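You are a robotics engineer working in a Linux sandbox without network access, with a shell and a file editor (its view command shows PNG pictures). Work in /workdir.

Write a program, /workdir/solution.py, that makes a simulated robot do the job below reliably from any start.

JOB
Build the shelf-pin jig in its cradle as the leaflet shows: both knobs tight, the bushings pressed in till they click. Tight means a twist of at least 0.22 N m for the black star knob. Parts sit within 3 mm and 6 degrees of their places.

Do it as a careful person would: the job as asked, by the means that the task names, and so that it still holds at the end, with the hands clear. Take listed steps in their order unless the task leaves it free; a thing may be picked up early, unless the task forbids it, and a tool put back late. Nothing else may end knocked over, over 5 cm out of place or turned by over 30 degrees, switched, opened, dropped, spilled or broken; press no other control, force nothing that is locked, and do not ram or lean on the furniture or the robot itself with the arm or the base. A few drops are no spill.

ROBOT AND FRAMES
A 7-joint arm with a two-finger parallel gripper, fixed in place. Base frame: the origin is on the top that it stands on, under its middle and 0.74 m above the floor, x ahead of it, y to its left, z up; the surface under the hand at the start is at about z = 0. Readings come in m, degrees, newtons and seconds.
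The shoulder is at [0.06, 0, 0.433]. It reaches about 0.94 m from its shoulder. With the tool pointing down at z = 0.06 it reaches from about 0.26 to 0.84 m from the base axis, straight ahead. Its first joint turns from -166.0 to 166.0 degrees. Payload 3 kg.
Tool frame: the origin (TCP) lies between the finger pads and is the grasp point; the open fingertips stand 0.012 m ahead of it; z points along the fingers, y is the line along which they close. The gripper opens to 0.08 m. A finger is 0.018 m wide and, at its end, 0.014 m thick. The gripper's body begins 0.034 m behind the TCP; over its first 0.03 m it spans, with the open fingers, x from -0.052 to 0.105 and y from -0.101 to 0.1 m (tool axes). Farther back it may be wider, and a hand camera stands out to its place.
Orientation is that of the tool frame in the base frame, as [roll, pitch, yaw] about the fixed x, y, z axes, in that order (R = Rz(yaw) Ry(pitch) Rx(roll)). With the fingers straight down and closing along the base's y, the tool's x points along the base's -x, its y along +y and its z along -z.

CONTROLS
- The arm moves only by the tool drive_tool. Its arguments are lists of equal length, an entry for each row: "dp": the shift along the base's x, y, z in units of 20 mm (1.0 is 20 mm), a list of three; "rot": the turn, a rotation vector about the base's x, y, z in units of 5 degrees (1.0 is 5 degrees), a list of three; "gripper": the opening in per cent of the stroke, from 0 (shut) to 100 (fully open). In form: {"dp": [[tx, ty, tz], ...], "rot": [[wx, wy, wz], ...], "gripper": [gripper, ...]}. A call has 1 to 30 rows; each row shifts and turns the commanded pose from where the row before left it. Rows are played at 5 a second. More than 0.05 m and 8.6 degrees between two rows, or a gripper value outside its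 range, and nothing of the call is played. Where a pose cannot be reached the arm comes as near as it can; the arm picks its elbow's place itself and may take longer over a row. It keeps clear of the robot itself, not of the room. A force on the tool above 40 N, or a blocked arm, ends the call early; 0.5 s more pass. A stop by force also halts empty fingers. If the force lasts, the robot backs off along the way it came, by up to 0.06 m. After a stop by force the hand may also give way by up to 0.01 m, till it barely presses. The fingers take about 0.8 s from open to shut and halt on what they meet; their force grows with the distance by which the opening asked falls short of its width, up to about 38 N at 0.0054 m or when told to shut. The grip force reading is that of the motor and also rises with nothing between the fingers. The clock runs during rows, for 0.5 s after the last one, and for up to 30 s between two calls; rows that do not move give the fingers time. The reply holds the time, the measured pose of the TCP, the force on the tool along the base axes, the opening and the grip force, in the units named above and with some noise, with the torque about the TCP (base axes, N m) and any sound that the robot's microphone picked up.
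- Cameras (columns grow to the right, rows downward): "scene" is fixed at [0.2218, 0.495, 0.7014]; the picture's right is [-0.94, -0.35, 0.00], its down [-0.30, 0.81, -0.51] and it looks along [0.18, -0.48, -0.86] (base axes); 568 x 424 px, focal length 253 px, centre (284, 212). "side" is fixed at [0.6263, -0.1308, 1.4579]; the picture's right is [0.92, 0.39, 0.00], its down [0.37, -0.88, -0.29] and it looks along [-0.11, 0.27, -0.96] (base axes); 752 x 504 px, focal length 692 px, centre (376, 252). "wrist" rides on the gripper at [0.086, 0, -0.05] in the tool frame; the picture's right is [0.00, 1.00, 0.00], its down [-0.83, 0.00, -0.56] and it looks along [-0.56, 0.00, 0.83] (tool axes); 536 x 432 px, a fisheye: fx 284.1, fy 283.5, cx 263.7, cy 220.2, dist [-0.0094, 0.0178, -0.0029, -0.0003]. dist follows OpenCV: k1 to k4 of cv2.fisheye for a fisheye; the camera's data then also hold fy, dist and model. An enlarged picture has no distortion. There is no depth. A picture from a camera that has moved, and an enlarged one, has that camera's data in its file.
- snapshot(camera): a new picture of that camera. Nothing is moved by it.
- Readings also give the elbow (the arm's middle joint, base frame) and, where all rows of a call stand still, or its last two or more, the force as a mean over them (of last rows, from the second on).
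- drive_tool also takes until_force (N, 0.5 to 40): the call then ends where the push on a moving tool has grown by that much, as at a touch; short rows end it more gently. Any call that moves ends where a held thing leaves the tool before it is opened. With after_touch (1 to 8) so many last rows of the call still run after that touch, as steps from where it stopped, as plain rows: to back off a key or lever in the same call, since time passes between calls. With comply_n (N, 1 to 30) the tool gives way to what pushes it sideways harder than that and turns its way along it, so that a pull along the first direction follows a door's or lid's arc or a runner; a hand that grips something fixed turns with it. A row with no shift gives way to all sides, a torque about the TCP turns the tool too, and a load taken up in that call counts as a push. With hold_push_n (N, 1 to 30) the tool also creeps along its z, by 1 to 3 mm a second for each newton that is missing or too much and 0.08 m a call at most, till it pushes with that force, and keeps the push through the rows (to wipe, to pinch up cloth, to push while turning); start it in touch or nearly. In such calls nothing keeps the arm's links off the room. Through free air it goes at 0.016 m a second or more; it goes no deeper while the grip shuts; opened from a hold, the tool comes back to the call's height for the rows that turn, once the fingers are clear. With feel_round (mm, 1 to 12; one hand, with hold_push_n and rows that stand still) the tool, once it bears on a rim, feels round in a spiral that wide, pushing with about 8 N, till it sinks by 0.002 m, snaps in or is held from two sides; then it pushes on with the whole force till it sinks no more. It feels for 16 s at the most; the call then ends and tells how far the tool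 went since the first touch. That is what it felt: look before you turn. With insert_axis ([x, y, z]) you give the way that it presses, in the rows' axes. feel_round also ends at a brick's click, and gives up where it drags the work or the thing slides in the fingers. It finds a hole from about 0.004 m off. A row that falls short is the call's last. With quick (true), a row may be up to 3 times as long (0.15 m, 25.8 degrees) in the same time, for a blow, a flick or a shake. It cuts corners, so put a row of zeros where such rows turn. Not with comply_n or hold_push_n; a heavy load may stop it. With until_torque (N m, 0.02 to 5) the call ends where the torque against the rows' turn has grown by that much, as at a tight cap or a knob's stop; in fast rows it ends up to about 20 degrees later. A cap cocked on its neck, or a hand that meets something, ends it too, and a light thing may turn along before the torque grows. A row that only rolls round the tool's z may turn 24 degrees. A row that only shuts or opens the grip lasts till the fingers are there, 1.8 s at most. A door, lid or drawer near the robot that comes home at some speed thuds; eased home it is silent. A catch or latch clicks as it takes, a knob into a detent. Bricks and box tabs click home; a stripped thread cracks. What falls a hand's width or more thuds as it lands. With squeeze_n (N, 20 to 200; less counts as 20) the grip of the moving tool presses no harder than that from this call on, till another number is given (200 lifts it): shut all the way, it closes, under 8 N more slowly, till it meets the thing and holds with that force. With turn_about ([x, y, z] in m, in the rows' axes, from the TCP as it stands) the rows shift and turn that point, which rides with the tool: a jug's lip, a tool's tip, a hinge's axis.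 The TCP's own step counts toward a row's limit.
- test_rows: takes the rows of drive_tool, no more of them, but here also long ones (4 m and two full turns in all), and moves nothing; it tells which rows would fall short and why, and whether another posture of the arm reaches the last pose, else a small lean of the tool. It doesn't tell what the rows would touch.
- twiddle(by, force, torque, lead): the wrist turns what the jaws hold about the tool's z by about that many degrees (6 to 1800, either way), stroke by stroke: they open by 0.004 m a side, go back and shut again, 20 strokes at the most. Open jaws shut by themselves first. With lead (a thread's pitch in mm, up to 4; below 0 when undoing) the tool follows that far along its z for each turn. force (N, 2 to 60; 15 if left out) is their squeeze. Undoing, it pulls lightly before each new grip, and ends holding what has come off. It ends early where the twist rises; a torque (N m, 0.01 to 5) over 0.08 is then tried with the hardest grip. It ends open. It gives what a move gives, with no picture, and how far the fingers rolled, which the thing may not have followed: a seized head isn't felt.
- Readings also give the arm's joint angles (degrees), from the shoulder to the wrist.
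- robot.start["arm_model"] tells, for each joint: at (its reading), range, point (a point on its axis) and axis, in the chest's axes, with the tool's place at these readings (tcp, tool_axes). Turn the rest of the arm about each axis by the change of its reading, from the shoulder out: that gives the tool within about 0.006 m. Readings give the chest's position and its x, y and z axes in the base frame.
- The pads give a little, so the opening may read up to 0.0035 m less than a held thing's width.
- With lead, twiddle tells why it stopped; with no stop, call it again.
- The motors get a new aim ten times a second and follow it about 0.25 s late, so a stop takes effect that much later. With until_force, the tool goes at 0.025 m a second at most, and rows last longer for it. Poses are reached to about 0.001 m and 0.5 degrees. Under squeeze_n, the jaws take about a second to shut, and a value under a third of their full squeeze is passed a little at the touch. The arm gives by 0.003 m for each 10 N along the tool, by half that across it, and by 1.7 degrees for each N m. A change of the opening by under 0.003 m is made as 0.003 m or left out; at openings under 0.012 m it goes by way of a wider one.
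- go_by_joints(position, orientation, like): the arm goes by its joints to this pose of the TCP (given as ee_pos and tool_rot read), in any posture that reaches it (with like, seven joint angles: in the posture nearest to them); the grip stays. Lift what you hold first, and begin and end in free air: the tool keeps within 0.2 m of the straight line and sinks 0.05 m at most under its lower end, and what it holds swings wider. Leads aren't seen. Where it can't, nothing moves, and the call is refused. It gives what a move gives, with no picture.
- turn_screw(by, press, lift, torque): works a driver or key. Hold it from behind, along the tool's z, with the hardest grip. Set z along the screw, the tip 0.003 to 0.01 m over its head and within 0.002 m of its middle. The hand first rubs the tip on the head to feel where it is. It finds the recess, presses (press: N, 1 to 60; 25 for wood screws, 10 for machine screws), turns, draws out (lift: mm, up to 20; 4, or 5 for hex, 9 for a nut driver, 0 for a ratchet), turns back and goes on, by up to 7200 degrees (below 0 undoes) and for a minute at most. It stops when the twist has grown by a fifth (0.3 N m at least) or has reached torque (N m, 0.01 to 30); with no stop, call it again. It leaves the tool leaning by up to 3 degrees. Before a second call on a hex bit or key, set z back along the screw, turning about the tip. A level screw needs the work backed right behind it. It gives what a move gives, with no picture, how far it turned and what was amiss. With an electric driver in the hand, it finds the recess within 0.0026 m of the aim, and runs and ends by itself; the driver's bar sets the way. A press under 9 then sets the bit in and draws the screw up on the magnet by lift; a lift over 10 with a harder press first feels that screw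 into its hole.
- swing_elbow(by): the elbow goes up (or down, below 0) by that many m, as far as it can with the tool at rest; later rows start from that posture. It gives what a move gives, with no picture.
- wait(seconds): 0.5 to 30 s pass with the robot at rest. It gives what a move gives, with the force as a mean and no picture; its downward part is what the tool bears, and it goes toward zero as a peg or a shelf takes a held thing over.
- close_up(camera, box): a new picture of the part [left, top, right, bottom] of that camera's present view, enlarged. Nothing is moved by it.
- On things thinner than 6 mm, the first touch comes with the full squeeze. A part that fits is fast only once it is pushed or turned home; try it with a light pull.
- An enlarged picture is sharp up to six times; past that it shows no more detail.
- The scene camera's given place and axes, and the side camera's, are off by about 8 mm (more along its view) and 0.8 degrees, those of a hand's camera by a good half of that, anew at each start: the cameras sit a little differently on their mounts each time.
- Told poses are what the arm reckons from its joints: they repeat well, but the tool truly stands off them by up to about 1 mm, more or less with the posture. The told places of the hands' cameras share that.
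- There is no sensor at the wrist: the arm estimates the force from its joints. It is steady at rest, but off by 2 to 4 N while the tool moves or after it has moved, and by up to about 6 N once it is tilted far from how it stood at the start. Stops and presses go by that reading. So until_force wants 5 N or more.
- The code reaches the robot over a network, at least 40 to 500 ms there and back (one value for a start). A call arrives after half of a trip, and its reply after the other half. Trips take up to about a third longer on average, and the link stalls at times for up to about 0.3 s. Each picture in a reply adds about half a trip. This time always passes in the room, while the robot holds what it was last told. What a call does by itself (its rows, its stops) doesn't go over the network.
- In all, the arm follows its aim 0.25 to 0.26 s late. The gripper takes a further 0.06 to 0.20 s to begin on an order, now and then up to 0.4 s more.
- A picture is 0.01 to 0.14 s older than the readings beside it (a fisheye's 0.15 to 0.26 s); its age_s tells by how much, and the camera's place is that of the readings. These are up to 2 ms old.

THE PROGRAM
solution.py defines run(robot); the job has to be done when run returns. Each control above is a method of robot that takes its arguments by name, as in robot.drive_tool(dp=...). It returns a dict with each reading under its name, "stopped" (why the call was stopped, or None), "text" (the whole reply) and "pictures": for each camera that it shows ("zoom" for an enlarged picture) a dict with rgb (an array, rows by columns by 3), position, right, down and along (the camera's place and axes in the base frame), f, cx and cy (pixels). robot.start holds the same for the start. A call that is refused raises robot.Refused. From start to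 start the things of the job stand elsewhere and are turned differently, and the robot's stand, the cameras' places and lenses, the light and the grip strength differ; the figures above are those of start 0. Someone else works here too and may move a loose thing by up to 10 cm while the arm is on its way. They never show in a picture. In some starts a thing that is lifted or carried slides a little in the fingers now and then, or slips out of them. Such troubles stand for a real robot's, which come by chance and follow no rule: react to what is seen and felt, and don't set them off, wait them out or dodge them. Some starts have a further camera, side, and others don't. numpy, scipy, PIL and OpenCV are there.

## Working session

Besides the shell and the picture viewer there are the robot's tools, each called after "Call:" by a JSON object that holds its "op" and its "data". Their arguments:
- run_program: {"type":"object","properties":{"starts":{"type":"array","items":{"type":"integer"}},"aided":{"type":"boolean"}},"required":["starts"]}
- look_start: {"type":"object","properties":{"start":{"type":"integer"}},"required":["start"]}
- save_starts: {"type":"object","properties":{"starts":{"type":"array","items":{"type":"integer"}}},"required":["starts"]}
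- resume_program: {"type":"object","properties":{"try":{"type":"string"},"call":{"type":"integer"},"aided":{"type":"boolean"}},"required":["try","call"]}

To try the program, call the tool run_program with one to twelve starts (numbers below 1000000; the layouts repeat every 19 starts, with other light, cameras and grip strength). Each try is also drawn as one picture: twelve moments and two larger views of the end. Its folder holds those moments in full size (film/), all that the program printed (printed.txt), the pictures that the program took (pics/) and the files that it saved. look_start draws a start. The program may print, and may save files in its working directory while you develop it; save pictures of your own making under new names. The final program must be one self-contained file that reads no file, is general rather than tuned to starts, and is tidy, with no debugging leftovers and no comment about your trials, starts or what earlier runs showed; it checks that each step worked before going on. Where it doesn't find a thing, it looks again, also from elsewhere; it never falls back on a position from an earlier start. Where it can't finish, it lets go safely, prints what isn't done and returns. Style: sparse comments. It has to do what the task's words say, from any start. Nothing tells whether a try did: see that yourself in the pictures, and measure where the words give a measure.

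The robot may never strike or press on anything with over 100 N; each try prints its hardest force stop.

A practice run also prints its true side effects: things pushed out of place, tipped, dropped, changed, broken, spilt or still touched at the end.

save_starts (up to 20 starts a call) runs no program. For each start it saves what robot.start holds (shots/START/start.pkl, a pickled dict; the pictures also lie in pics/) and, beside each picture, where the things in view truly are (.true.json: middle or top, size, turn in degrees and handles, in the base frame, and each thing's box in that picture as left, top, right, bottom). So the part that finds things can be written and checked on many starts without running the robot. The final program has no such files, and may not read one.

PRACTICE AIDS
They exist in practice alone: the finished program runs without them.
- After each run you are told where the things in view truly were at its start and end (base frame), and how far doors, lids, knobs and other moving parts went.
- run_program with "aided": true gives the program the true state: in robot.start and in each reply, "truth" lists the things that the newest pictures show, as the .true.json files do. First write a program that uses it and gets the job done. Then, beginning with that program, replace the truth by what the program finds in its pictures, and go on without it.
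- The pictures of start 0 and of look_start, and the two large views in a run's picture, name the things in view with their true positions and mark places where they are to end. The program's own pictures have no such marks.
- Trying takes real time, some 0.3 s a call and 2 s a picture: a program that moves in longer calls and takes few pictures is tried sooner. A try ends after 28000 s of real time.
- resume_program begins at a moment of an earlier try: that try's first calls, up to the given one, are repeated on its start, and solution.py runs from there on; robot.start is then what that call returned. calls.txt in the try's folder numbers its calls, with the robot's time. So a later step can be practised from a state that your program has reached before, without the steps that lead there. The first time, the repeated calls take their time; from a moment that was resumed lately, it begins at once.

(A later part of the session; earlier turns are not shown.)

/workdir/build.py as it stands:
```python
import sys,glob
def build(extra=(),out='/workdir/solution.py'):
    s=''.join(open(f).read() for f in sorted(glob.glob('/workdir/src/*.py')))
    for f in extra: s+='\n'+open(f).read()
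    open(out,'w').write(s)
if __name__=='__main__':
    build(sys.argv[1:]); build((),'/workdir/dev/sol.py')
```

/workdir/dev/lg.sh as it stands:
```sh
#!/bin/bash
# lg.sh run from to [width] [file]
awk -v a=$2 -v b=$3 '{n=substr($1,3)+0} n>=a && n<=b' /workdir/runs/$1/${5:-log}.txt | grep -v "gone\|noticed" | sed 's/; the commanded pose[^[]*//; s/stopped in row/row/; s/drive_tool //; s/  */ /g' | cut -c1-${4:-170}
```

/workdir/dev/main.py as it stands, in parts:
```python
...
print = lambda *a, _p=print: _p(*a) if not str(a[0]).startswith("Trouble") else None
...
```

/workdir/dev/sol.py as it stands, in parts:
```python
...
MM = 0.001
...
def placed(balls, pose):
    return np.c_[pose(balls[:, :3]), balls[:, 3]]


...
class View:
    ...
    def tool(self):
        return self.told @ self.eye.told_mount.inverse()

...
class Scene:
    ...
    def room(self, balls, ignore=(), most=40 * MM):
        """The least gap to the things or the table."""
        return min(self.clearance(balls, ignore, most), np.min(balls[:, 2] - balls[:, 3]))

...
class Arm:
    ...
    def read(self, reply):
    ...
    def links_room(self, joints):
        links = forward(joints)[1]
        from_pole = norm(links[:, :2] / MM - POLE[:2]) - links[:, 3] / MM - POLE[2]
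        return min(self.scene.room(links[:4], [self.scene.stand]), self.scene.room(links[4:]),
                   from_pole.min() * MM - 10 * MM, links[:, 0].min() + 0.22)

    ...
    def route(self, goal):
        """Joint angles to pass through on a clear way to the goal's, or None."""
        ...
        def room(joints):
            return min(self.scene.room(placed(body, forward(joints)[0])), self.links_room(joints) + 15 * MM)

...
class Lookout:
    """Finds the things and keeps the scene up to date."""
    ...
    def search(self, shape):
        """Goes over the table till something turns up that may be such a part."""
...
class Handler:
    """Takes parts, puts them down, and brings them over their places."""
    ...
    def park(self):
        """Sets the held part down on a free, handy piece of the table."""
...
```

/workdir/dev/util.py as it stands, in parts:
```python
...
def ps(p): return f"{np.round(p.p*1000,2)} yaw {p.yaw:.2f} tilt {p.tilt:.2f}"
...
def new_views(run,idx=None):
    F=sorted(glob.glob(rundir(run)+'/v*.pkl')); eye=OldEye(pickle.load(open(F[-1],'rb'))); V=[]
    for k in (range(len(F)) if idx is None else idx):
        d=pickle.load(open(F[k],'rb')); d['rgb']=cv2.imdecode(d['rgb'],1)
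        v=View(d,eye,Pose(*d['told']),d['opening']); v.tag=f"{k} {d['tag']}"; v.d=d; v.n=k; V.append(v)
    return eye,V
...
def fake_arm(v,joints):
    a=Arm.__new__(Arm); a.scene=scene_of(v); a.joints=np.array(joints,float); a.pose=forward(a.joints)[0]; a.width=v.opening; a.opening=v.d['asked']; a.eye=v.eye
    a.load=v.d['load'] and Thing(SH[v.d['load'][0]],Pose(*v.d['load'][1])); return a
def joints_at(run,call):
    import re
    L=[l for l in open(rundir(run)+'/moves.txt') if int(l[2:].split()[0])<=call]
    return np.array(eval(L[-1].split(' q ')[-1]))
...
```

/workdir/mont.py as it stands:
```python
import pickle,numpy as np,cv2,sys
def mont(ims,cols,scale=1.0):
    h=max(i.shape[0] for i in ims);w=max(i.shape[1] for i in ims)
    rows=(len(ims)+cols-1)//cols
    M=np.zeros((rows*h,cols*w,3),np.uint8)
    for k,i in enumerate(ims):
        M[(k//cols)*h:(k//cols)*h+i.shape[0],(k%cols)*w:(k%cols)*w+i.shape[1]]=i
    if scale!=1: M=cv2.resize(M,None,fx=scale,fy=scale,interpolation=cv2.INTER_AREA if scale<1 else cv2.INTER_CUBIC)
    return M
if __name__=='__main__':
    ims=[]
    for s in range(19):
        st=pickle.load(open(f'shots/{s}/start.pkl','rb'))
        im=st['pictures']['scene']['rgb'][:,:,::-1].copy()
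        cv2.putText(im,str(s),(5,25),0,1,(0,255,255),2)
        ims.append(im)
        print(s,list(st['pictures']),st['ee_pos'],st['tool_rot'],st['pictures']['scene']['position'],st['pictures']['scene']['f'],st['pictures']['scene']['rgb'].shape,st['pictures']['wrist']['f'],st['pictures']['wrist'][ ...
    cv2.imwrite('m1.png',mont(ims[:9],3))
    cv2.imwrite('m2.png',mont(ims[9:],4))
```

```bash
cd /workdir; dev/lg.sh 034_start47 80 107 210 moves | sed 's/F \[[^]]*\]//; s/T \[[^]]*\]//'; dev/lg.sh 034_start47 84 107 200 | grep test_rows; cat src/b_arm_model.py
```

```text
[c80 136s] [ 219.8 -100.8 50.8]  w 33.3 rot [179.9, 12.0, 25.7]  q [-26.0, 34.0, -11.5, 155.6, -128.6, 5.3, -112.7]
[c81 136s] [ 260.2 -101. 50.3]  w 33.3 rot [179.9, 12.0, 25.7]  q [-12.4, 35.7, -20.1, 152.1, -115.8, -1.8, -119.7]
[c82 138s] [ 260.3 -100.4 171.3]  w 33.3 rot [179.9, 12.0, 25.7]  q [42.1, 33.7, -71.6, 155.9, -130.3, -29.5, -101.2]
[c83 139s] [ 260.3 -100.7 171.1]  w 33.3 rot [179.9, 12.0, 25.7]  q [42.0, 33.7, -71.5, 155.8, -130.3, -29.5, -101.2]
[c87 148s] [ 473.7 -134.1 245.9]  w 33.3 rot [149.9, -8.8, 32.1]  q [55.7, 18.0, -79.0, 144.0, -122.8, -6.0, -103.7]
[c88 152s] [ 516.6 -164.4 314.8]  w 33 rot [144.0, -10.0, 26.9]  q [63.6, 37.7, -92.7, 134.4, -118.5, -21.7, -94.9]
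[c93 159s] [ 595. -198.1 378.7]  w 33 rot [135.6, -20.5, 25.5]  q [57.7, 37.6, -91.3, 124.2, -111.3, -18.7, -94.1]
[c94 161s] [ 593.4 -207.3 379.9]  w 33 rot [138.1, -19.2, 22.6]  q [53.9, 43.9, -91.4, 119.9, -113.6, -26.3, -87.6]
[c99 168s] [ 684. -218.6 530.3]  w 33 rot [118.9, -34.7, 30.1]  q [54.0, 47.2, -98.8, 106.6, -103.3, -21.6, -84.6]
[c100 172s] [ 678.1 -249.7 559.9]  w 33 rot [124.4, -35.8, 18.9]  q [43.0, 49.7, -95.1, 87.5, -131.7, -32.8, -47.3]
[c103 203s] go_by_joints [778.9 -40.3 352.1]  w 33 rot [165.9, -52.5, -4.2]  q [40.8, 42.0, -60.2, 100.5, -93.2, -13.2, -62.7]
[c104 206s] go_by_joints [704.6 188.9 215.3]  w 33 rot [-169.9, -34.0, -31.6]  q [39.3, 35.8, -27.2, 114.4, -50.4, 4.9, -81.3]
[c105 208s] go_by_joints [439.2 379.6 140.2]  w 33 rot [180.0, -0.1, -30.1]  q [39.7, 29.0, 4.7, 128.5, -6.2, 22.8, -100.3]
[c106 210s] go_by_joints [439.9 380.5 84.7]  w 33 rot [-179.9, 11.9, -29.9]  q [27.6, 39.2, 14.6, 122.9, 5.1, 23.0, -115.5]
[c90 152s v26] test_rows would fall short: row 21, 22, 23, 24 (row 21: joint 3, 7 at its end (1 is at the shoulder); short by 0.017 m and 5.0 degrees; another posture of the arm reaches the last pose)
[c96 161s v26] test_rows would fall short: row 21, 22, 23, 24, 25, 26, 27, 28 (row 21: joint 5, 6 at its end (1 is at the shoulder); short by 0.012 m and 4.0 degrees; another posture of the arm reache
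[c102 172s v26] test_rows would fall short: row 16, 17, 18, 19, 20, 21, 22, 23, 24, 25, 26, 27, 28 (row 16: joint 5, 6 at its end (1 is at the shoulder); short by 0.012 m and 3.0 degrees; another post
# ---------------------------------------------------------------- the arm's build

SHOULDER = np.array([0.06, 0.0, 0.433])
UPPER_ARM, FOREARM, CRANK, WRIST_CRANK, HAND_LENGTH = 0.316, 0.384, 0.0825, 0.088, 0.207
JOINT_LOW = np.array([-164.0, -101, -164, 32, -164, -33, -209])
JOINT_HIGH = np.array([164.0, 101, 164, 174, 164, 179, 119])
STROKE, EMPTY, REACH = 80 * MM, 3 * MM, 1.0
STAND = box_mm(-197, 152, -127, 222, 70, 101)
POLE = (-160, 180, 40)


def forward(joints):
    """The tool's pose, and balls (x, y, z, radius) round the links: four to the elbow, five beyond."""
    upper = about(2, joints[0]) @ about(1, joints[1]) @ about(2, joints[2])
    elbow = Pose(upper @ about(1, joints[3]), SHOULDER + upper @ [CRANK, 0, UPPER_ARM])
    wrist = Pose(elbow.R @ about(2, joints[4]), elbow([-CRANK, 0, FOREARM]))
    head = wrist.R @ about(1, joints[5])
    tool = Pose(head @ about(2, joints[6]), wrist.p + head @ [-WRIST_CRANK, 0, HAND_LENGTH])
    centres = np.r_[[SHOULDER + upper[:, 2] * 0.2], elbow([[0, 0.05, 0], [0, -0.05, 0], [-CRANK, 0, 0.08]]),
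                    wrist([[0, 0, -0.22], [0, 0.04, -0.15], [0, 0.07, -0.08], [0, 0.07, 0], [0, 0.01, 0]])]
    return tool, np.c_[centres, np.full(len(centres), 0.07)]


def postures(tool, step=3.0):
    """Every set of joint angles that reaches the pose, over a sweep of the last joint."""
    q7 = np.arange(JOINT_LOW[6] + 1, JOINT_HIGH[6], step)
    head = tool.R @ about(2, -q7)
    span = SHOULDER - (tool.p - tool.axis * HAND_LENGTH + head[:, :, 0] * WRIST_CRANK)
    a, b = np.hypot(UPPER_ARM, CRANK), np.hypot(FOREARM, CRANK)
    cos4 = (norm(span) ** 2 - a * a - b * b) / (2 * a * b)
    q4 = np.degrees(np.arccos(np.clip(cos4, -1, 1)) + np.arctan(CRANK / UPPER_ARM) + np.arctan(CRANK / FOREARM))
    from_forearm = about(1, -q4) @ [-CRANK, 0, -UPPER_ARM] - [-CRANK, 0, FOREARM]
    from_head = np.einsum("nij,ni->nj", head, span)
    sin5 = -from_head[:, 1] / from_forearm[:, 0]
    ok = (abs(cos4) < 1) & (abs(sin5) < 1)
    q4, q7, head, u, v, sin5 = (x[ok] for x in (q4, q7, head, from_forearm, from_head, sin5))
    found = []
    for q5 in np.degrees([np.arcsin(sin5), np.pi - np.arcsin(sin5)]):
        q6 = np.degrees(np.arctan2(u[:, 0] * np.cos(np.radians(q5)), u[:, 2]) - np.arctan2(v[:, 0], v[:, 2]))
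        m = head @ about(1, -q6) @ about(2, -q5) @ about(1, -q4)
        for s in (1, -1):
            first = np.degrees([np.arctan2(s * m[:, 1, 2], s * m[:, 0, 2]), s * np.arccos(np.clip(m[:, 2, 2], -1, 1)),
                                np.arctan2(s * m[:, 2, 1], -s * m[:, 2, 0])])
            found.append(np.stack([*first, q4, q5, q6, q7], 1))
    middle = (JOINT_LOW + JOINT_HIGH) / 2
    joints = (np.concatenate(found) - middle + 180) % 360 - 180 + middle
    return joints[joint_room(joints).min(1) > 3]


def joint_room(joints):
    return np.minimum(joints - JOINT_LOW, JOINT_HIGH - joints)


def strain(joints):
    """How awkward postures are: near a limit, or twisted."""
    limits = (np.maximum(0, 20 - joint_room(joints)) ** 2).sum(-1) / 60
    return limits + (joints[..., 2] / 60) ** 2 + (joints[..., 4] / 90) ** 2


def skin(box, spacing, radius=0.0):
    """Balls that cover a box's faces."""
    axes = [np.linspace(a, b, int(np.ceil((b - a) / (spacing * MM))) + 1) for a, b in box.T]
    points = np.array(list(itertools.product(*axes)))
    points = points[~in_box(points, box, -1e-6)]
    return np.c_[points, np.full(len(points), radius * MM)]


def placed(balls, pose):
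    return np.c_[pose(balls[:, :3]), balls[:, 3]]


FINGER = np.r_[skin(box_mm(-9, 9, 0, 14, -8, 12), 5), skin(box_mm(-10, 10, 4, 21, -14, -14), 7),
               skin(box_mm(-11, 11, 0, 27, -30, -21), 11)]
PALM = np.r_[
    skin(box_mm(-19, 19, -101, 101, -100, -35), 13, 4),
    skin(box_mm(-52, -25, -16, 16, -78, -44), 11, 2),
    placed(skin(box_mm(-12, 12, -13, 13, -24, 0), 12, 3), Pose(about(1, -34), np.array([0.086, 0, -0.05]))),
    np.array([[0, 0, -130, 52], [0, 0, -180, 58], [0, 0, -230, 60], [0, -60, -130, 36], [0, 80, -105, 22]]) * MM]


def hand(*openings):
    fingers = [(FINGER + [0, opening / 2, 0, 0]) * [1, side, 1, 1] for opening in openings for side in (1, -1)]
    return np.concatenate([*fingers, PALM])
```

```bash
cd /workdir; cat > dev/t28.py <<'E'
import glob,re,numpy as np
np.set_printoptions(suppress=True,linewidth=200,precision=0)
ref=[];ok=[]
for d in sorted(glob.glob('/workdir/runs/0[23]*')):
    try: L=open(d+'/log.txt').read().split('\n'); M=open(d+'/moves.txt').read().split('\n')
    except: continue
    mv=[(int(l[2:l.index(' ')]),np.array(eval(l[l.rindex(' q ')+3:])),'go_by_joints' in l) for l in M if ' q ' in l]
    for (a,qa,_),(b,qb,g) in zip(mv,mv[1:]):
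        if g: ok.append((qa,qb))
    for l in L:
        if 'REFUSED go_by' in l:
            c=int(l[2:l.index(' ')]); m=re.search(r'moved \[([^\]]*)\]',l)
            if not m: continue
            like=np.array(m.group(1).split(),float)
            prev=[q for n,q,_ in mv if n<c]
            if prev: ref.append((d[-11:],c,prev[-1],like))
print(len(ok),len(ref))
for r in ref: print(r[0],r[1],r[2][3:],r[3][3:], (r[3]-r[2])[:3])
import pickle; pickle.dump((ok,ref),open('/tmp/ref.pkl','wb'))
E
python3 dev/t28.py | tail -70
```

```text
5946 63
020_start18 105 [155.  50.  14.  58.] [145.  29.  28. 104.] [ 43.  42. -19.]
020_start18 106 [155.  50.  14.  58.] [145.  28.  27. 104.] [ 42.  41. -19.]
020_start18 507 [ 146.  -86.   24. -136.] [ 149. -141.  -18.  -82.] [-16.  29.   9.]
020_start18 508 [ 146.  -86.   24. -136.] [ 150. -136.  -19. -103.] [-12.  30.   4.]
020_start18 509 [ 146.  -86.   24. -136.] [ 150. -136.  -18.  -73.] [-13.  30.   5.]
020_start18 510 [ 146.  -86.   24. -136.] [ 150. -136.  -18. -118.] [-12.  30.   3.]
020_start18 511 [ 146.  -86.   24. -136.] [ 150. -138.  -18. -130.] [-13.  30.   5.]
020_start18 512 [ 146.  -86.   24. -136.] [ 150. -138.  -18. -145.] [-13.  30.   5.]
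020_start18 513 [ 146.  -86.   24. -136.] [ 150. -139.  -17.   35.] [-17.  29.   9.]
020_start18 515 [ 148. -112.    4.  -44.] [ 149. -142.  -17.   53.] [-7. 14.  3.]
020_start18 516 [ 148. -112.    4.  -44.] [ 150. -139.  -17.   65.] [-5. 15.  1.]
020_start18 517 [ 148. -112.    4.  -44.] [ 150. -139.  -17.   80.] [-4. 15.  0.]
020_start18 518 [ 148. -112.    4.  -44.] [ 151. -136.  -17.  107.] [-2. 15. -3.]
020_start18 519 [ 148. -112.    4.  -44.] [ 150. -142.  -17.   98.] [-6. 15.  2.]
020_start18 520 [ 148. -112.    4.  -44.] [ 150. -136.  -18.  -73.] [-1. 16. -3.]
020_start18 521 [ 148. -112.    4.  -44.] [ 150. -136.  -19.  -88.] [-0. 16. -4.]
020_start18 522 [ 148. -112.    4.  -44.] [ 150. -136.  -19. -103.] [-0. 16. -4.]
020_start18 523 [ 148. -112.    4.  -44.] [ 150. -136.  -18. -118.] [-0. 16. -5.]
020_start18 524 [ 148. -112.    4.  -44.] [ 150. -138.  -18. -130.] [-1. 16. -3.]
020_start18 525 [ 148. -112.    4.  -44.] [ 150. -138.  -18. -145.] [-1. 16. -3.]
020_start18 526 [ 148. -112.    4.  -44.] [ 150. -138.  -18. -160.] [-1. 16. -3.]
020_start20 658 [164.   7.  31. -39.] [168.  61.  46. -52.] [ 25.   5. -12.]
020_start26 150 [ 162.  -34.   45. -196.] [ 168.  -25.   -4. -202.] [-46.  47.  44.]
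020_start26 151 [ 162.  -34.   45. -196.] [ 168.  -25.   -4. -202.] [-46.  47.  44.]
020_start26 152 [ 162.  -34.   45. -196.] [ 168.  -25.   -4. -202.] [-46.  47.  44.]
020_start26 153 [ 162.  -34.   45. -196.] [ 168.  -25.   -4. -202.] [-46.  47.  44.]
020_start26 154 [ 162.  -34.   45. -196.] [ 168.  -25.   -4. -202.] [-46.  47.  44.]
020_start26 155 [ 162.  -34.   45. -196.] [ 168.  -25.   -4. -202.] [-46.  47.  44.]
020_start26 156 [ 162.  -34.   45. -196.] [ 168.  -25.   -4. -202.] [-46.  47.  44.]
020_start26 157 [ 162.  -34.   45. -196.] [ 168.  -25.   -4. -202.] [-46.  47.  44.]
024_start18 204 [ 162.  -29.   43. -196.] [ 161.  -31.    1. -193.] [-45.  46.  43.]
024_start18 785 [131. -51.   1.  28.] [ 151. -107.  -29.   77.] [ 13.  -2. -29.]
025_start11 751 [142. -51.  -7.  42.] [ 152. -106.  -28.   89.] [ 25.  -0. -28.]
025_start12 110 [144.  92.  -9.  36.] [139.  46.   3.   4.] [ 26.   3. -15.]
025_start13 393 [157.  88.  -7. -30.] [154.  46.   2. -75.] [ 12.   0. -18.]
/025_start9 123 [ 162.  -32.   44. -196.] [ 163.  -43.   -1. -187.] [-49.  47.  44.]
/025_start9 720 [ 127. -132.   -2. -186.] [ 119.  -77.   33. -101.] [-1.  3. 11.]
027_start13 114 [156. 135. -20.  16.] [142.  89.   0.  58.] [  8.  11. -38.]
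027_start13 118 [133. 115. -13.  24.] [128.  43.  21. 101.] [ 31.   2. -60.]
027_start13 163 [ 151. -135.  -15.  -29.] [146. -91.   5. -78.] [16.  3. 13.]
027_start13 167 [ 134. -127.  -14.  -31.] [ 140.  -48.   25. -126.] [-13. -10.  38.]
027_start13 171 [ 108. -164.  -32.    6.] [ 135.   -4.   45. -175.] [-16. -23.  43.]
027_start13 174 [ 121. -115.  -14.  -48.] [ 137.  -57.    3. -113.] [-17. -16.  14.]
027_start13 178 [ 116. -116.  -27.  -37.] [ 151.   -3.   21. -172.] [-57. -35.  60.]
027_start13 180 [ 116. -116.  -27.  -37.] [136. -76.  -9. -49.] [-22. -13.  36.]
027_start26 149 [ 156.  -72.   11. -157.] [ 150. -102.  -26. -124.] [-6. 35.  3.]
027_start34 294 [152.  95.  -5. -15.] [148.  48.   6. -66.] [  8.   2. -14.]
027_start34 408 [ 145.  -62.   -6. -119.] [ 151. -110.  -30.  -67.] [ -2.   5. -35.]
034_start40 693 [159.  64.  10.  -4.] [157. 109. -20. -28.] [17. -2.  6.]
034_start40 696 [158. 104. -22. -24.] [157.  64.  -5.  37.] [ 33.   6. -48.]
034_start40 700 [146. 100. -21.  -6.] [155.  23.  11.  98.] [ 60.  -3. -71.]
034_start43 610 [149. -56. -10.  66.] [ 150. -111.  -26.   92.] [  5.   2. -26.]
034_start45 150 [ 162.  -34.   45. -197.] [ 168.  -25.   -4. -202.] [-43.  47.  43.]
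034_start45 537 [ 158. -124.  -23. -174.] [ 159.  -72.  -10. -167.] [-35.  -3.  38.]
034_start45 541 [ 154.  -90.  -18. -146.] [ 161.  -19.    4. -160.] [-53. -10.  55.]
034_start45 633 [ 152.  -59.  -14. -127.] [ 148. -113.  -26. -124.] [  1.   3. -24.]
034_start47 85 [ 156. -130.  -30. -101.] [ 148.  -89.   25. -147.] [  3. -46.   4.]
034_start47 89 [ 134. -118.  -22.  -95.] [ 140.  -49.   80. -193.] [-17. -95.  31.]
034_start47 91 [ 134. -118.  -22.  -95.] [ 135.  -83.   16. -142.] [  4. -38.   1.]
034_start47 95 [ 120. -114.  -26.  -88.] [ 136.  -48.   55. -190.] [ 19. -81.   0.]
034_start47 97 [ 120. -114.  -26.  -88.] [ 116.  -79.   24. -137.] [ 14. -43.   1.]
034_start47 101 [  88. -132.  -33.  -47.] [ 111.  -44.   75. -187.] [ 40. -92.   6.]
034_start47 179 [ 152.  139.  -24. -154.] [ 156.   94.   15. -106.] [ -4. -30.   2.]
```

```bash
cd /workdir; cat dev/util.py; cat dev/t23.py | head -40
```

```text
import sys,glob,pickle; sys.path[:0]=['/workdir','/workdir/dev']
import build; build.build((),'/workdir/dev/sol.py')
import sol
from sol import *
from mont import mont
np.set_printoptions(suppress=True,precision=2,linewidth=200)
def old_views(run,pat=None):
    L=pickle.load(open(glob.glob(f'/workdir/runs/{run}*')[0]+'/log.pkl','rb'))
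    L=[p for p in L if abs(np.linalg.norm(p['position']-p['p'])-0.1)<0.02]
    eye=Eye(L[0],Pose(L[0]['R'],L[0]['p'])); V=[]
    for p in L:
        v=View(p,eye,eye.note(p,Pose(p['R'],p['p'])),p['gw']); v.tag=p['tag']; V.append(v)
    return eye,V
def draw(v,items,scale=1,im=None):
    if im is None: im=cv2.resize(v.rgb[:,:,::-1],None,fx=scale,fy=scale,interpolation=cv2.INTER_CUBIC)
    for shape,pose in items:
        e=shape.visible(pose.local(v.camera.p)); P=pose(e.point); P=P[v.shows(P)]
        for u in (v.project(P)+0.5)*scale-0.5: cv2.circle(im,(int(u[0]*16),int(u[1]*16)),12,(0,255,0),-1,cv2.LINE_AA,4)
    cv2.putText(im,getattr(v,'tag',''),(5,20),0,0.6,(0,255,255),2)
    return im
def ps(p): return f"{np.round(p.p*1000,2)} yaw {p.yaw:.2f} tilt {p.tilt:.2f}"
import os
class OldEye(Eye):
    def __init__(s,d): s.told_mount=Pose(*d['mount']); s.error=d['error']; s.gain=d['gain']; s.lens=None
def rundir(run): return sorted(glob.glob(f'/workdir/runs/{run}*' if '_' not in run else f'/workdir/runs/{run}'))[0]
def new_views(run,idx=None):
    F=sorted(glob.glob(rundir(run)+'/v*.pkl')); eye=OldEye(pickle.load(open(F[-1],'rb'))); V=[]
    for k in (range(len(F)) if idx is None else idx):
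        d=pickle.load(open(F[k],'rb')); d['rgb']=cv2.imdecode(d['rgb'],1)
        v=View(d,eye,Pose(*d['told']),d['opening']); v.tag=f"{k} {d['tag']}"; v.d=d; v.n=k; V.append(v)
    return eye,V
SH={s.name:s for s in vars(sol).values() if isinstance(s,Shape)}
def scene_of(v):
    sc=Scene()
    for n,p,a in v.d['scene'][1:]:
        if n in SH: vars(sc.add(SH[n],Pose(*p))).update(dict(a,guesses=[SH[g] for g in a.get('guesses',())]))
        if n=='walls' and 'top' in v.d: sc.walls=sc.add(Walls(v.d['top']),Pose(*p))
    return sc
def fake_arm(v,joints):
    a=Arm.__new__(Arm); a.scene=scene_of(v); a.joints=np.array(joints,float); a.pose=forward(a.joints)[0]; a.width=v.opening; a.opening=v.d['asked']; a.eye=v.eye
    a.load=v.d['load'] and Thing(SH[v.d['load'][0]],Pose(*v.d['load'][1])); return a
def joints_at(run,call):
    import re
    L=[l for l in open(rundir(run)+'/moves.txt') if int(l[2:].split()[0])<=call]
    return np.array(eval(L[-1].split(' q ')[-1]))
_src=open('/workdir/dev/log.py').read(); exec(_src[_src.index('def _fmt'):_src.index('def LOG')])
sol.LOG=lambda *a: print(' '.join(map(_fmt,a)))
from util import *
import collections
def why(arm,t,grasps,opening,show=6):
    sc=arm.scene; body=hand(opening,t.shape.width); res=collections.Counter(); n=0
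    for cost,tool in sorted(grasps,key=lambda g:g[0]):
        balls=placed(body,tool)
        if np.min(balls[:,2]-balls[:,3])<0.0008: res['table']+=1; continue
        if sc.clearance(balls,[t],2*MM)<0.8*MM:
            res[tuple(o.shape.name for o in sc.things if o is not t and sc.clearance(balls,[x for x in sc.things if x is not o],2*MM)<0.8*MM)]+=1; continue
        j=arm.posture(tool)
        if j is None: res['posture',len(postures(tool))>0]+=1; continue
        h=tool.moved(-tool.axis*0.065); jh=arm.posture(h,j,1)
        if jh is None: res['hover']+=1; continue
        g=arm.least_gap(body,[h,tool],[t])
        res['gap' if g<0.8*MM else 'ok']+=1
        if g>=0.8*MM and n<show: n+=1; print(round(cost,1),ps(tool),round(g/MM,1),np.round(j),'route',arm.route(jh) is not None)
    print(res)
if __name__=='__main__':
    eye,(v,)=new_views('020_start19',[49]); arm=fake_arm(v,joints_at('020_start19',198)); t=arm.scene.all(PLATE)[0]
    why(arm,t,bar_grasps(t),0.074)
```

```bash
cd /workdir; cat src/a_geometry.py src/e_scene.py
```

```text
"""Builds the shelf-pin jig: fence, guide plate, washers, knobs, bushings, index pin."""
import functools
import heapq
import itertools
from collections import namedtuple

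import cv2
import numpy as np
from scipy import ndimage
from scipy.spatial.transform import Rotation

MM = 0.001
UP = np.array([0.0, 0.0, 1.0])
DOWN = np.diag([-1.0, 1.0, -1.0])


class Trouble(Exception):
    """A step did not work out."""


class NoRoom(Trouble):
    """The hand can't get to where it is needed."""


# ---------------------------------------------------------------- geometry

def norm(v):
    return np.linalg.norm(v, axis=-1)


def unit(v):
    v = np.asarray(v, float)
    return v / (norm(v)[..., None] + 1e-12)


def about(axis, degrees):
    a = np.radians(degrees)
    m = np.zeros(np.shape(a) + (3, 3))
    i, j = (axis + 1) % 3, (axis + 2) % 3
    m[..., axis, axis] = 1
    m[..., i, i] = m[..., j, j] = np.cos(a)
    m[..., j, i], m[..., i, j] = np.sin(a), -np.sin(a)
    return m


def turn(vector):
    return cv2.Rodrigues(np.asarray(vector, float))[0]


def turn_of(matrix):
    return Rotation.from_matrix(matrix).as_rotvec()


def angle(a, b):
    return np.degrees(np.arctan2(norm(np.cross(a, b)), np.sum(np.multiply(a, b), -1)))


def swing(a, b):
    """The shortest turn from direction a to direction b."""
    axis = np.cross(a, b)
    if norm(axis) < 1e-9:
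        axis = np.cross(a, [1.0, 0.1, 0.0])
    return turn(unit(axis) * np.radians(angle(a, b)))


def bearing(v):
    return np.degrees(np.arctan2(v[1], v[0]))


def heading(degrees):
    return about(2, degrees)[..., 0]


def tool_axes(yaw, pitch=0.0, lean=0.0):
    """Fingers down; the camera looks toward yaw, and pitch lifts the camera's side."""
    return about(2, yaw) @ DOWN @ about(1, pitch) @ about(0, lean)


class Pose(namedtuple("Pose", "R p")):
    def __matmul__(self, other):
        return Pose(self.R @ other.R, self.R @ other.p + self.p)

    def __call__(self, points):
        return np.asarray(points) @ self.R.T + self.p

    def local(self, points):
        return (np.asarray(points) - self.p) @ self.R

    def inverse(self):
        return Pose(self.R.T, -self.p @ self.R)

    def moved(self, shift):
        return Pose(self.R, self.p + shift)

    def lifted(self, height):
        return self.moved(UP * height)

    def turned(self, axes):
        return Pose(self.R @ axes, self.p)

    @property
    def yaw(self):
        return bearing(self.R[:, 0])

    @property
    def axis(self):
        return self.R[:, 2]

    @property
    def tilt(self):
        return angle(self.axis, UP)


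def level(x, y, z, yaw=0.0):
    return Pose(about(2, yaw), np.array([x, y, z], float))


def between(a, b, share):
    return Pose(turn(turn_of(b.R @ a.R.T) * share) @ a.R, a.p + (b.p - a.p) * share)


def either_way(*sizes):
    return [0] + [sign * size for size in sizes for sign in (1, -1)]


def by_cost(options):
    return sorted(options, key=lambda option: option[0])


def cheapest(options, surcharge):
    """Yields the options (cost, item) by cost plus surcharge, which is None for what won't do."""
    heap = [(cost, k, False, item) for k, (cost, item) in enumerate(options)]
    heapq.heapify(heap)
    while heap:
        cost, k, judged, item = heapq.heappop(heap)
        if judged:
            yield item
        elif (extra := surcharge(item)) is not None:
            heapq.heappush(heap, (cost + extra, k, True, item))


def in_box(points, box, margin=0.0):
    low, high = box
    return np.all((points > low - margin) & (points < high + margin), axis=-1)


def box_mm(x0, x1, y0, y1, z0, z1):
    return np.sort([[x0, y0, z0], [x1, y1, z1]], axis=0) * MM

# ---------------------------------------------------------------- what stands where

class Stand(Shape):
    """The robot's own stand, camera pole and lowest links."""
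    name = "stand"
    boxes = [STAND]
    cylinders = [(0, 0, 125, 0, 25), (0, 0, 105, 0, 70), (*POLE, 100, 900), (-10, 0, 100, 100, 230),
                 (60, 0, 95, 100, 330), (60, 0, 125, 330, 500)]
    marks = [np.r_[circle(128, 0, ANY).point, circle(128, 25, ANY).point]]


class Walls(Shape):
    """Whatever may stand behind the table, at its ends, or well in front of it."""
    name, marks = "walls", ()

    def __init__(self, top):
        self.top = top[:, :2]
        self.bounds = np.array([[-9.0] * 3, [9.0] * 3])

    def distance(self, points):
        return np.minimum(points[..., :2] - self.top[0] + [0, 0.3], self.top[1] - points[..., :2]).min(-1)

    def contains(self, points, margin=0.0):
        return self.distance(points) < margin


class Thing:
    """guesses lists what a thing that was only glimpsed looked like each time."""

    def __init__(self, shape, pose, guesses=()):
        self.shape, self.pose, self.guesses = shape, pose, guesses
        self.fitted = False

    @property
    def balls(self):
        return placed(self.shape.balls, self.pose)

    def chance(self, shape):
        """How likely it is to be such a part."""
        if self.guesses and {shape, self.shape} <= {WASHER, BUSHING, KNOB}:
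            return (self.guesses.count(shape) + 0.1) / (len(self.guesses) + 2)
        return float(self.shape is shape)


class Scene:
    def __init__(self):
        self.stand, self.walls = Thing(Stand(), level(0, 0, 0)), None
        self.things = [self.stand]

    def add(self, shape, pose, guesses=()):
        self.things.append(Thing(shape, pose, guesses))
        return self.things[-1]

    def forget(self, thing):
        self.things = [other for other in self.things if other is not thing]

    def all(self, shape):
        return [thing for thing in self.things if thing.shape is shape]

    def strays(self):
        """The small parts that are not built in yet."""
        return [thing for thing in self.things if isinstance(thing.shape, Turned) and not thing.fitted]

    def on_table(self, points, margin=0.0):
        return in_box(self.walls.pose.local(points)[..., :2], self.walls.shape.top, -margin)

    def on_plate(self, thing):
        return any(PLATE.contains(plate.pose.local(thing.pose.p) * [1, 1, 0.2], 5 * MM) for plate in self.all(PLATE))

    def clearance(self, balls, ignore=(), most=40 * MM):
        """The least gap between the balls and the things."""
        gap = most
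        for thing in self.things:
            if thing not in ignore:
                local = thing.pose.local(balls[:, :3])
                near = in_box(local, thing.shape.bounds, balls[:, 3:] + max(gap, 0))
                if near.any():
                    gap = min(gap, np.min(thing.shape.distance(local[near]) - balls[near, 3]))
        return gap

    def room(self, balls, ignore=(), most=40 * MM):
        """The least gap to the things or the table."""
        return min(self.clearance(balls, ignore, most), np.min(balls[:, 2] - balls[:, 3]))

    def hides(self, camera, points, ignore=()):
        """Which points have a thing between them and the camera."""
        hidden = np.zeros(len(points), bool)
        sight = points + np.geomspace(0.01, 1, 40)[:, None, None] * (camera - points)
        for thing in self.things:
            if thing not in ignore:
                hidden |= thing.shape.contains(thing.pose.local(sight)).any(0)
        return hidden

    def shows(self, view, points):
        shown = view.shows(points, 3 * MM)
        for leaflet in self.all(LEAFLET):
            shown &= ~LEAFLET.covers(leaflet.pose.local(points), leaflet.pose.local(view.camera.p))
        return shown


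class Chart:
    """The table from above, put together from views."""
    CELL = 4 * MM

    def __init__(self, scene, views, centre, z, half=0.66):
        steps = np.arange(-half, half, self.CELL)
        self.scene, self.views = scene, views
        self.points = np.stack(np.broadcast_arrays(centre[0] + steps, centre[1] + steps[:, None], z), -1)
        sums, weights = {}, 1e-3
        for view in views:
            weight = scene.shows(view, self.points) * (0.6 / norm(self.points - view.camera.p)) ** 6
            weights = weights + weight
            for name, layer in colours(view.sample(view.project(self.points), 0.9)).items():
                sums[name] = sums.get(name, 0.3e-3) + weight * layer
        self.layers = {name: np.float32(total / weights) for name, total in sums.items()}

    def blank(self, thing):
        """Makes the thing's place count neither for nor against what may lie under it."""
        covered = in_box(thing.pose.local(self.points)[..., :2], thing.shape.bounds[:, :2], 2 * MM)
        self.layers["wood"][covered] = 0.75 if thing.shape is PLATE else 0.3
        self.layers["table"][covered] = 0.9

    def matches(self, terms, turn_range, count):
        """The level poses at which each term's boxes best cover its material."""
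        reach = max(norm(abs(box[:, :2]).max(0)) for _, boxes, _ in terms for box in boxes)
        steps = np.arange(-int(reach / self.CELL), int(reach / self.CELL) + 1) * self.CELL
        grid = np.stack(np.broadcast_arrays(steps, steps[:, None]), -1)
        yaws = np.arange(0, turn_range, 3)
        scores = np.ones((len(yaws), *self.points.shape[:2]), np.float32)
        for score, yaw in zip(scores, yaws):
            local = grid @ about(2, yaw)[:2, :2]
            for material, boxes, power in terms:
                kernel = np.float32(np.any([in_box(local, box[:, :2]) for box in boxes], 0))
                score *= cv2.filter2D(self.layers[material], -1, kernel / kernel.sum()) ** power
        best = scores.max(0)
        for _ in range(count):
            row, column = np.unravel_index(best.argmax(), best.shape)
            yield level(*self.points[row, column, :2], 0, yaws[scores[:, row, column].argmax()])
            best[norm(self.points - self.points[row, column]) < 25 * MM] = 0

    def table(self, cradle):
        """The table top's frame, turned like the cradle, and its bounds in that frame."""
        top = np.uint8(self.layers["table"] + self.layers["wood"] > 0.8)
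        top = cv2.morphologyEx(cv2.medianBlur(top, 9), cv2.MORPH_OPEN, disc(12))
        labels = top * ndimage.label(cv2.dilate(top, disc(11)))[0]
        own = np.bincount(labels[norm(self.points - cradle.p) < 0.2], minlength=2)[1:].argmax() + 1
        points = self.points[(labels == own) | (norm(self.points) < 0.1)]
        frames = [level(0, 0, 0, cradle.yaw + yaw) for yaw in range(-20, 21)]
        spans = [np.percentile(frame.local(points[::3]), [0.1, 99.9], axis=0) for frame in frames]
        return min(zip(frames, spans), key=lambda pair: np.prod(np.ptp(pair[1], axis=0)[:2]))

    def find(self, shape):
        slack = [25, 25, 0, 0, 0, 5]
        if shape is LEAFLET:
            terms = [("white", [box_mm(-205, 205, 4, 30, 0, 0)], 1), ("table", [box_mm(-205, 205, -25, -5, 0, 0)], 1),
                     *(("table", [box_mm(s * 222, s * 250, -5, 15, 0, 0)], 1) for s in (-1, 1))]
            poses = self.matches(terms, 360, 3)
        else:
            (x0, y0, _), (x1, y1, _) = shape.bounds / MM + [[-4], [4]]
            terms = [("blue" if shape is PLATE else "wood", shape.boxes, 3),
                     ("table", [box_mm(x, x + 12 * np.sign(x), y0, y1, 0, 0) for x in (x0, x1)], 1),
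                     ("table", [box_mm(x0, x1, y, y + 12 * np.sign(y), 0, 0) for y in (y0, y1)], 1)]
            poses = [pose.lifted(-shape.bounds[0, 2]).turned(lie)
                     for pose in self.matches(terms, 180, 5) for lie in shape.lies]
        if shape in (FENCE, PLATE):
            poses, slack = [pose.lifted(rise) for pose in poses for rise in (0, 12 * MM)], [25, 25, 6, 3, 3, 5]
        return best_of(fit(shape, pose, nearest(self.views, pose.p), [14, 6, 3], slack, view_slack=2 * MM,
                           behind=self.scene.all(PLATE) * (shape is REST)) for pose in poses)


def disc(radius):
    return cv2.getStructuringElement(cv2.MORPH_ELLIPSE, (2 * radius + 1,) * 2)


def best_of(fits):
    return max(fits, key=lambda found: found.score)


def nearest(views, point, count=4):
    return sorted(views, key=lambda view: norm(view.camera.p - point) + 0.3 * ~view.shows(point))[:count]


def table_gain(views):
    pixels = np.concatenate([view.rgb[5:view.height // 2:4, 80:-80:4].reshape(-1, 3) for view in views]) + 1.0
    warm = pixels[:, 0] > 1.3 * pixels[:, 2]
    return TABLE_RGB / np.median(pixels[warm] if warm.mean() > 0.1 else pixels, 0)
```

```bash
cd /workdir/dev; cat > t29.py <<'E'
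from util import *
import time
eye,(v,)=new_views('034_start47',[25])
for c in (83,88,94,100):
    arm=fake_arm(v,joints_at('034_start47',c))
    body=arm.body()
    j=arm.joints
    print(c,j,'room',arm.scene.room(placed(body,arm.pose))/MM,'links',arm.links_room(j)/MM)
    goal=np.array([39.7, 29.0, 4.7, 128.5, -6.2, 22.8, -100.3])
    t=time.time(); print(arm.route(goal), time.time()-t)
print([(t.shape.name,ps(t.pose)) for t in arm.scene.things if t.shape.name in('walls','leaflet')], arm.scene.walls.shape.top)
E
python3 t29.py
```

```text
83 [  42.    33.7  -71.5  155.8 -130.3  -29.5 -101.2] room 40.0 links 40.0
[array([  39.7,   29. ,    4.7,  128.5,   -6.2,   22.8, -100.3])] 0.07889175415039062
88 [  63.6   37.7  -92.7  134.4 -118.5  -21.7  -94.9] room 40.0 links 40.0
[array([  39.7,   29. ,    4.7,  128.5,   -6.2,   22.8, -100.3])] 0.08200788497924805
94 [  53.9   43.9  -91.4  119.9 -113.6  -26.3  -87.6] room 40.0 links 40.0
[array([  39.7,   29. ,    4.7,  128.5,   -6.2,   22.8, -100.3])] 0.08095026016235352
100 [  43.    49.7  -95.1   87.5 -131.7  -32.8  -47.3] room 40.0 links 40.0
[array([  39.7,   29. ,    4.7,  128.5,   -6.2,   22.8, -100.3])] 0.10239529609680176
[('leaflet', '[ 526.47 -122.34    0.  ] yaw -132.62 tilt 0.00'), ('walls', '[0. 0. 0.] yaw -138.94 tilt 0.00')] [[-0.94 -0.14]
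 [ 0.38  0.71]]
```

```bash
cd /workdir; cat src/g_survey.py; ls runs/034_start47/v02*.pkl | head -3
```

```text
# ---------------------------------------------------------------- looking

def settle(thing, views):
    """How exactly the fence or the plate lies, whichever side is up."""
    shape, pose = thing.shape, thing.pose

    def best_near(starts, reaches, slack):
        return best_of(fit(shape, start, views, reaches, slack, view_slack=0.4 * MM) for start in starts)

    flat = Pose(swing(pose.axis, UP) @ pose.R if pose.tilt < 30 else about(2, pose.yaw), pose.p)
    starts = [flat.lifted(rise * MM).turned(about(0, roll) @ lie)
              for rise, roll in ((0, 0), (12, 0), (5, 16), (5, -16)) for lie in shape.lies]
    pose = best_near([pose, *starts], [14, 7, 4, 2], [20, 20, 10, 8, 4, 4]).pose
    starts = [pose.turned(lie) for lie in shape.lies]
    return best_near(starts, [5, 3, 2, 1.5, 1], [4, 4, 4, 5, 5, 2])


class Lookout:
    """Finds the things and keeps the scene up to date."""
    HIGH = 0.42

    def __init__(self, arm):
        self.arm, self.scene = arm, arm.scene
        self.cradle = None

    def survey(self):
        views = self.look_round()
        self.find_table(views)
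        views += self.calibrate()
        views += self.cover(self.spots(0.13), views)
        self.map_things(views)

    def map_things(self, views):
        leaflet = self.scene.all(LEAFLET)[0]
        leaflet.pose = fit(LEAFLET, leaflet.pose, nearest(views, leaflet.pose.p), [14, 6, 3], [15, 15, 0, 0, 0, 3]).pose
        self.find_table(views)
        chart = Chart(self.scene, views, self.cradle.pose.p, 15 * MM)
        chart.blank(self.cradle)
        for shape in (BUSHING_HOLDER, KNOB_HOLDER, FENCE, PLATE, REST):
            found = chart.find(shape)
            LOG(shape.name, found)
            if found.score > (0.25 if shape is REST else 0.4):
                chart.blank(self.scene.add(shape, found.pose))
        for view in views:
            self.notice(view)
        LOG("noticed", self.scene.strays())

    def find_table(self, views):
        frame, top = Chart(self.scene, views, self.cradle.pose.p, 0, 0.95).table(self.cradle.pose)
        self.scene.forget(self.scene.walls)
        self.scene.walls = self.scene.add(Walls(top), frame)
        LOG("table", frame.yaw, (top - frame.local(self.cradle.pose.p))[:, :2].T.ravel())

    def look_round(self):
        """Turns the camera round from high up, till the leaflet and the cradle are seen."""
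        arm, views = self.arm, []
        arm.opening = STROKE
        arm.move(arm.pose.lifted(self.HIGH - arm.pose.p[2]))
        for place in (arm.pose.p, *(0.45 * heading(np.array([0, 50, -50])) + UP * self.HIGH)):
            for yaw in bearing(place - SHOULDER) + np.array([-85, 5, 95, 185]):
                if arm.travel(Pose(tool_axes(yaw), place)):
                    arm.stay()
                    views.append(arm.snapshot())
            arm.eye.gain = table_gain(views)
            found = Chart(self.scene, views, place, 0).find(LEAFLET)
            LOG("leaflet", found)
            if found.score > 0.55:
                leaflet = self.scene.add(LEAFLET, found.pose)
                found = Chart(self.scene, views, place, 12 * MM, 0.6).find(CRADLE)
                LOG("cradle", found)
                if found.score > 0.5:
                    self.cradle = self.scene.add(CRADLE, found.pose)
                    return views
                self.scene.forget(leaflet)
        raise Trouble("the cradle and its leaflet were not found")

    def calibrate(self):
        """Views of the cradle from all sides give its place and the camera's error."""
        arm, cradle, wide, close = self.arm, self.cradle, [], []
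        for yaw, x in zip(bearing(cradle.pose.p - SHOULDER) + np.array([185, 95, 5, -85]), (0.08, -0.08) * 2):
            if any(arm.look_at(cradle.pose([x, 0, 0]), distance, [yaw], (32, 20, 8, -5)) for distance in (0.27, 0.38)):
                wide.append(arm.snapshot())
                close.append(arm.close_up(cradle.pose(CRADLE.points), 5 * MM))
        for reaches in ([10, 5, 3], [2, 1.5, 1]):
            found = fit(CRADLE, cradle.pose, close, reaches, [20, 20, 0.4, 0, 0, 3], [8, 8, 8, 1, 1, 1], 0.3 * MM)
            cradle.pose = found.pose
            LOG("calibration", found, len(close), arm.eye.error[:3] / MM, np.degrees(arm.eye.error[3:]))
        if len(close) < 3 or found.score < 0.5:
            raise Trouble("the hand camera could not be checked against the cradle")
        return wide

    def spots(self, margin):
        """A grid of places on the table that are open to view."""
        x, y = np.meshgrid(np.arange(-0.4, 1.1, 0.04), np.arange(-1.1, 1.1, 0.04))
        spots = np.c_[x.ravel(), y.ravel(), np.full(x.size, 15 * MM)]
        spots = spots[self.scene.on_table(spots, margin) & (norm(spots - SHOULDER) < REACH)]
        spots = spots[~in_box(spots + UP * 0.07, STAND)]
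        return spots[~in_box(self.scene.all(LEAFLET)[0].pose.local(spots), LEAFLET.bounds, 10 * MM)]

    def cover(self, spots, views=()):
        """Yields views of the spots that the given views leave unseen."""
        views = list(views)
        while True:
            for view in views:
                sight = view.camera.p - spots
                spots = spots[~(self.scene.shows(view, spots) & (norm(sight) < 0.53) & (angle(sight, UP) < 48))]
            crowd = norm(spots[:, None] - spots) < 0.2
            if crowd.sum(1).max(initial=0) < 3:
                return
            group = spots[crowd[(np.minimum(crowd.sum(1), 20) - 30 * norm(spots - self.arm.pose.p)).argmax()]]
            middle = group[norm(group - group.mean(0)).argmin()]
            spots = spots[norm(spots - middle) > 0.06]
            views = [self.arm.snapshot()] if self.arm.look_at(middle, 0.37) else []
            yield from views

    def notice(self, view):
        """Notes the small parts that the view shows, and drops those no longer there."""
        scene, camera = self.scene, view.camera.p

        def plain(point, ignore=()):
            around = point + 16 * MM * heading(np.arange(0, 360, 90))
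            return (norm(camera - point) < 0.56 and angle(camera - point, UP) < 52 and scene.shows(view, around).all()
                    and not scene.hides(camera, point[None] + UP * 4 * MM, ignore)[0])

        strays = scene.strays()
        known = [thing for thing in scene.things if thing not in strays] + self.arm.carried()
        seen = blobs(scene, view, camera, min(0.45, 1.6 * camera[2]), known)
        for thing in strays:
            if (not self.arm.load and not scene.on_plate(thing) and plain(thing.pose.p + UP * 5 * MM, strays)
                    and all(norm((blob.points - thing.pose.p)[:, :2]).min() > 11 * MM for blob in seen)):
                LOG("gone", thing)
                scene.forget(thing)
        for blob in seen:
            match = min(scene.strays(), key=lambda thing: norm((thing.pose.p - blob.point)[:2]), default=None)
            if match and norm((match.pose.p - blob.point)[:2]) < match.shape.width / 2 + 13 * MM:
                if match.guesses:
                    match.guesses.append(blob.shapes[0])
            elif norm(camera - blob.point) < 0.6 and angle(camera - blob.point, UP) < 57:
                scene.add(blob.shapes[0], level(*blob.point[:2], 15 * MM), blob.shapes[:1])

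    def viewpoints(self, point, distance, count=2):
        """Yields a wide view from each of a few sides of the point."""
        yaws = np.arange(0, 360, 30)
        for _ in range(count):
            if not any(self.arm.look_at(point, distance * further, yaws, (30, 18, 42, 5, 52)) for further in (1, 1.5, 2)):
                return
            yield self.arm.snapshot()
            yaws = yaws[angle(heading(yaws), -self.arm.pose.R[:, 0] * [1, 1, 0]) > 70]

    def inspect(self, point):
        """Finds out exactly which small parts lie round the point, and how; returns the views."""
        scene, views, point = self.scene, [], np.r_[point[:2], max(point[2], 15 * MM)]
        for wide in self.viewpoints(point, 0.2):
            self.notice(wide)
            views.append(self.arm.close_up(point, 75 * MM))
        for thing in scene.strays():
            if norm((thing.pose.p - point)[:2]) < 55 * MM:
                scene.forget(thing)
        if views:
            make_out(scene, views, point)
        return views

    def locate(self, shape):
        """The fence or the plate, wherever it has got to, and close views of it."""
        scene = self.scene
        for attempt in range(4):
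            if not scene.all(shape):
                self.search(shape)
            thing, wide, close = scene.all(shape)[0], [], []
            for view in self.viewpoints(thing.pose.p, 0.3):
                wide.append(view)
                close.append(self.arm.close_up(thing.pose(shape.points), 20 * MM))
            found = settle(thing, close)
            LOG("located", shape, found)
            if found.score > 0.5:
                thing.pose, thing.guesses = found.pose, ()
                for view in wide:
                    self.notice(view)
                return thing, close
            scene.forget(thing)
            self.pick_out(shape, wide, thing.pose.p)
        raise Trouble(f"the {shape.name} was not found")

    def pick_out(self, shape, views, centre):
        """Looks for the fence or the plate in wide views."""
        if views:
            chart = Chart(self.scene, views, centre, 15 * MM, 0.4)
            for thing in self.scene.things:
                if isinstance(thing.shape, (Cradle, Board, Rest)):
                    chart.blank(thing)
            found = chart.find(shape)
            LOG("picked out", shape, found)
            if found.score > 0.42:
                self.scene.add(shape, found.pose)

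    def candidates(self, shape):
        return [thing for thing in self.scene.things if thing.chance(shape) and not thing.fitted]

    def search(self, shape):
        """Goes over the table till something turns up that may be such a part."""
        for view in self.cover(self.spots(0.02)):
            if isinstance(shape, Turned):
                self.notice(view)
            else:
                self.pick_out(shape, [view], view.camera.p)
            if self.candidates(shape):
                return
        for x in (-0.11, 0, 0.11) if isinstance(shape, Turned) else ():
            self.inspect(self.cradle.pose([x, 0, 0.04]))
        if not self.candidates(shape):
            raise Trouble(f"no {shape.name} was found")


runs/034_start47/v020.pkl
runs/034_start47/v021.pkl
runs/034_start47/v022.pkl
```

```bash
cd /workdir/dev; cat > t29.py <<'E'
from util import *
import time
eye,(v,)=new_views('034_start47',[25])
for c in (83,100):
    arm=fake_arm(v,joints_at('034_start47',c))
    lk=Lookout(arm); h=Handler(arm,lk)
    def travel(tool,joints=None):
        r=arm.route(joints)
        print('  ',np.round(tool.p*1000),np.round(joints),'room',round(arm.scene.room(placed(arm.body(),tool))/MM),round(arm.links_room(joints)/MM),None if r is None else [np.round(x) for x in r[:-1]]); return False
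    arm.travel=travel
    print(c)
    t=time.time()
    try: h.park()
    except NoRoom: print(time.time()-t)
E
python3 t29.py
```

```text
83
   [ 280. -460.   86.] [-67.  36.   1. 137.  -5.  -5.  -1.] room 40 40 [array([  47.,  -57.,  -62.,  140.,  -49.,   80., -193.])]
   [ 280. -460.   86.] [ -67.   37.    2.  123.   -4.   33. -181.] room 40 40 [array([  47.,  -57.,  -62.,  140.,  -49.,   80., -193.]), array([ -69.,   26.,    4.,  134.,   -5.,   20., -181.])]
   [ 280. -460.   86.] [-81.  37.  13. 136.  -4.  -1. -37.] room 40 40 [array([  47.,  -57.,  -62.,  140.,  -49.,   80., -193.])]
   [ 280. -460.   86.] [ -76.   37.   11.  123.  -26.   33. -193.] room 40 40 [array([  47.,  -57.,  -62.,  140.,  -49.,   80., -193.])]
   [ 280. -460.   86.] [ -70.   37.    4.  124.    4.   31. -160.] room 40 40 [array([  47.,  -57.,  -62.,  140.,  -49.,   80., -193.]), array([ -65.,   26.,    0.,  134.,   -1.,   20., -154.])]
   [ 280. -460.   86.] [-52.  36. -10. 137.   1.  -3.  29.] room 40 40 [array([  47.,  -57.,  -62.,  140.,  -49.,   80., -193.]), array([-57.,  26.,  -6., 134.,   8.,  20.,  20.])]
   [ 280. -460.   86.] [-88.  37.  19. 134.   0.   7. -73.] room 40 40 [array([  47.,  -57.,  -62.,  140.,  -49.,   80., -193.])]
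   [ 280. -460.   86.] [ -85.   37.   17.  130.    5.   17. -106.] room 40 40 [array([  47.,  -57.,  -62.,  140.,  -49.,   80., -193.])]
   [ 280. -460.   86.] [ -76.   36.   10.  126.    8.   26. -136.] room 40 40 [array([  47.,  -57.,  -62.,  140.,  -49.,   80., -193.])]
   [ 200. -500.   86.] [ -77.   38.    3.  121.   -9.   33. -187.] room 40 40 [array([  47.,  -57.,  -62.,  140.,  -49.,   80., -193.])]
   [ 200. -500.   86.] [-82.  37.   6. 135.  -5.  -3. -13.] room 40 40 [array([  47.,  -57.,  -62.,  140.,  -49.,   80., -193.])]
   [ 200. -500.   86.] [-67.  37.  -6. 135.  -2.  -3.  20.] room 40 40 [array([  47.,  -57.,  -62.,  140.,  -49.,   80., -193.])]
9.313234329223633
100
   [ 280. -460.   86.] [-82.  37.  13. 136.  -8.  -1. -34.] room 40 40 None
   [ 280. -460.   86.] [-67.  36.   1. 137.  -5.  -5.  -1.] room 40 40 None
   [ 280. -460.   86.] [-52.  36. -10. 137.  -2.  -3.  32.] room 40 40 None
   [ 280. -460.   86.] [ -67.   37.    2.  123.   -4.   33. -181.] room 40 40 None
   [ 280. -460.   86.] [ -70.   37.    4.  124.    4.   31. -160.] room 40 40 None
   [ 280. -460.   86.] [-89.  38.  20. 134.  -4.   7. -70.] room 40 40 None
   [ 280. -460.   86.] [-43.  37. -18. 134.  -2.   4.  65.] room 40 40 None
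   [ 280. -460.   86.] [ -85.   37.   17.  130.    5.   17. -106.] room 40 40 None
   [ 280. -460.   86.] [ -76.   36.   10.  126.    8.   26. -136.] room 40 40 None
   [ 280. -460.   86.] [-43.  37. -18. 131.  -6.  14.  98.] room 40 40 None
   [ 280. -460.   86.] [ -76.   37.   11.  123.  -26.   33. -193.] room 40 40 None
   [ 200. -500.   86.] [-83.  37.   6. 135.  -9.  -3. -10.] room 40 40 None
7.21965479850769
```

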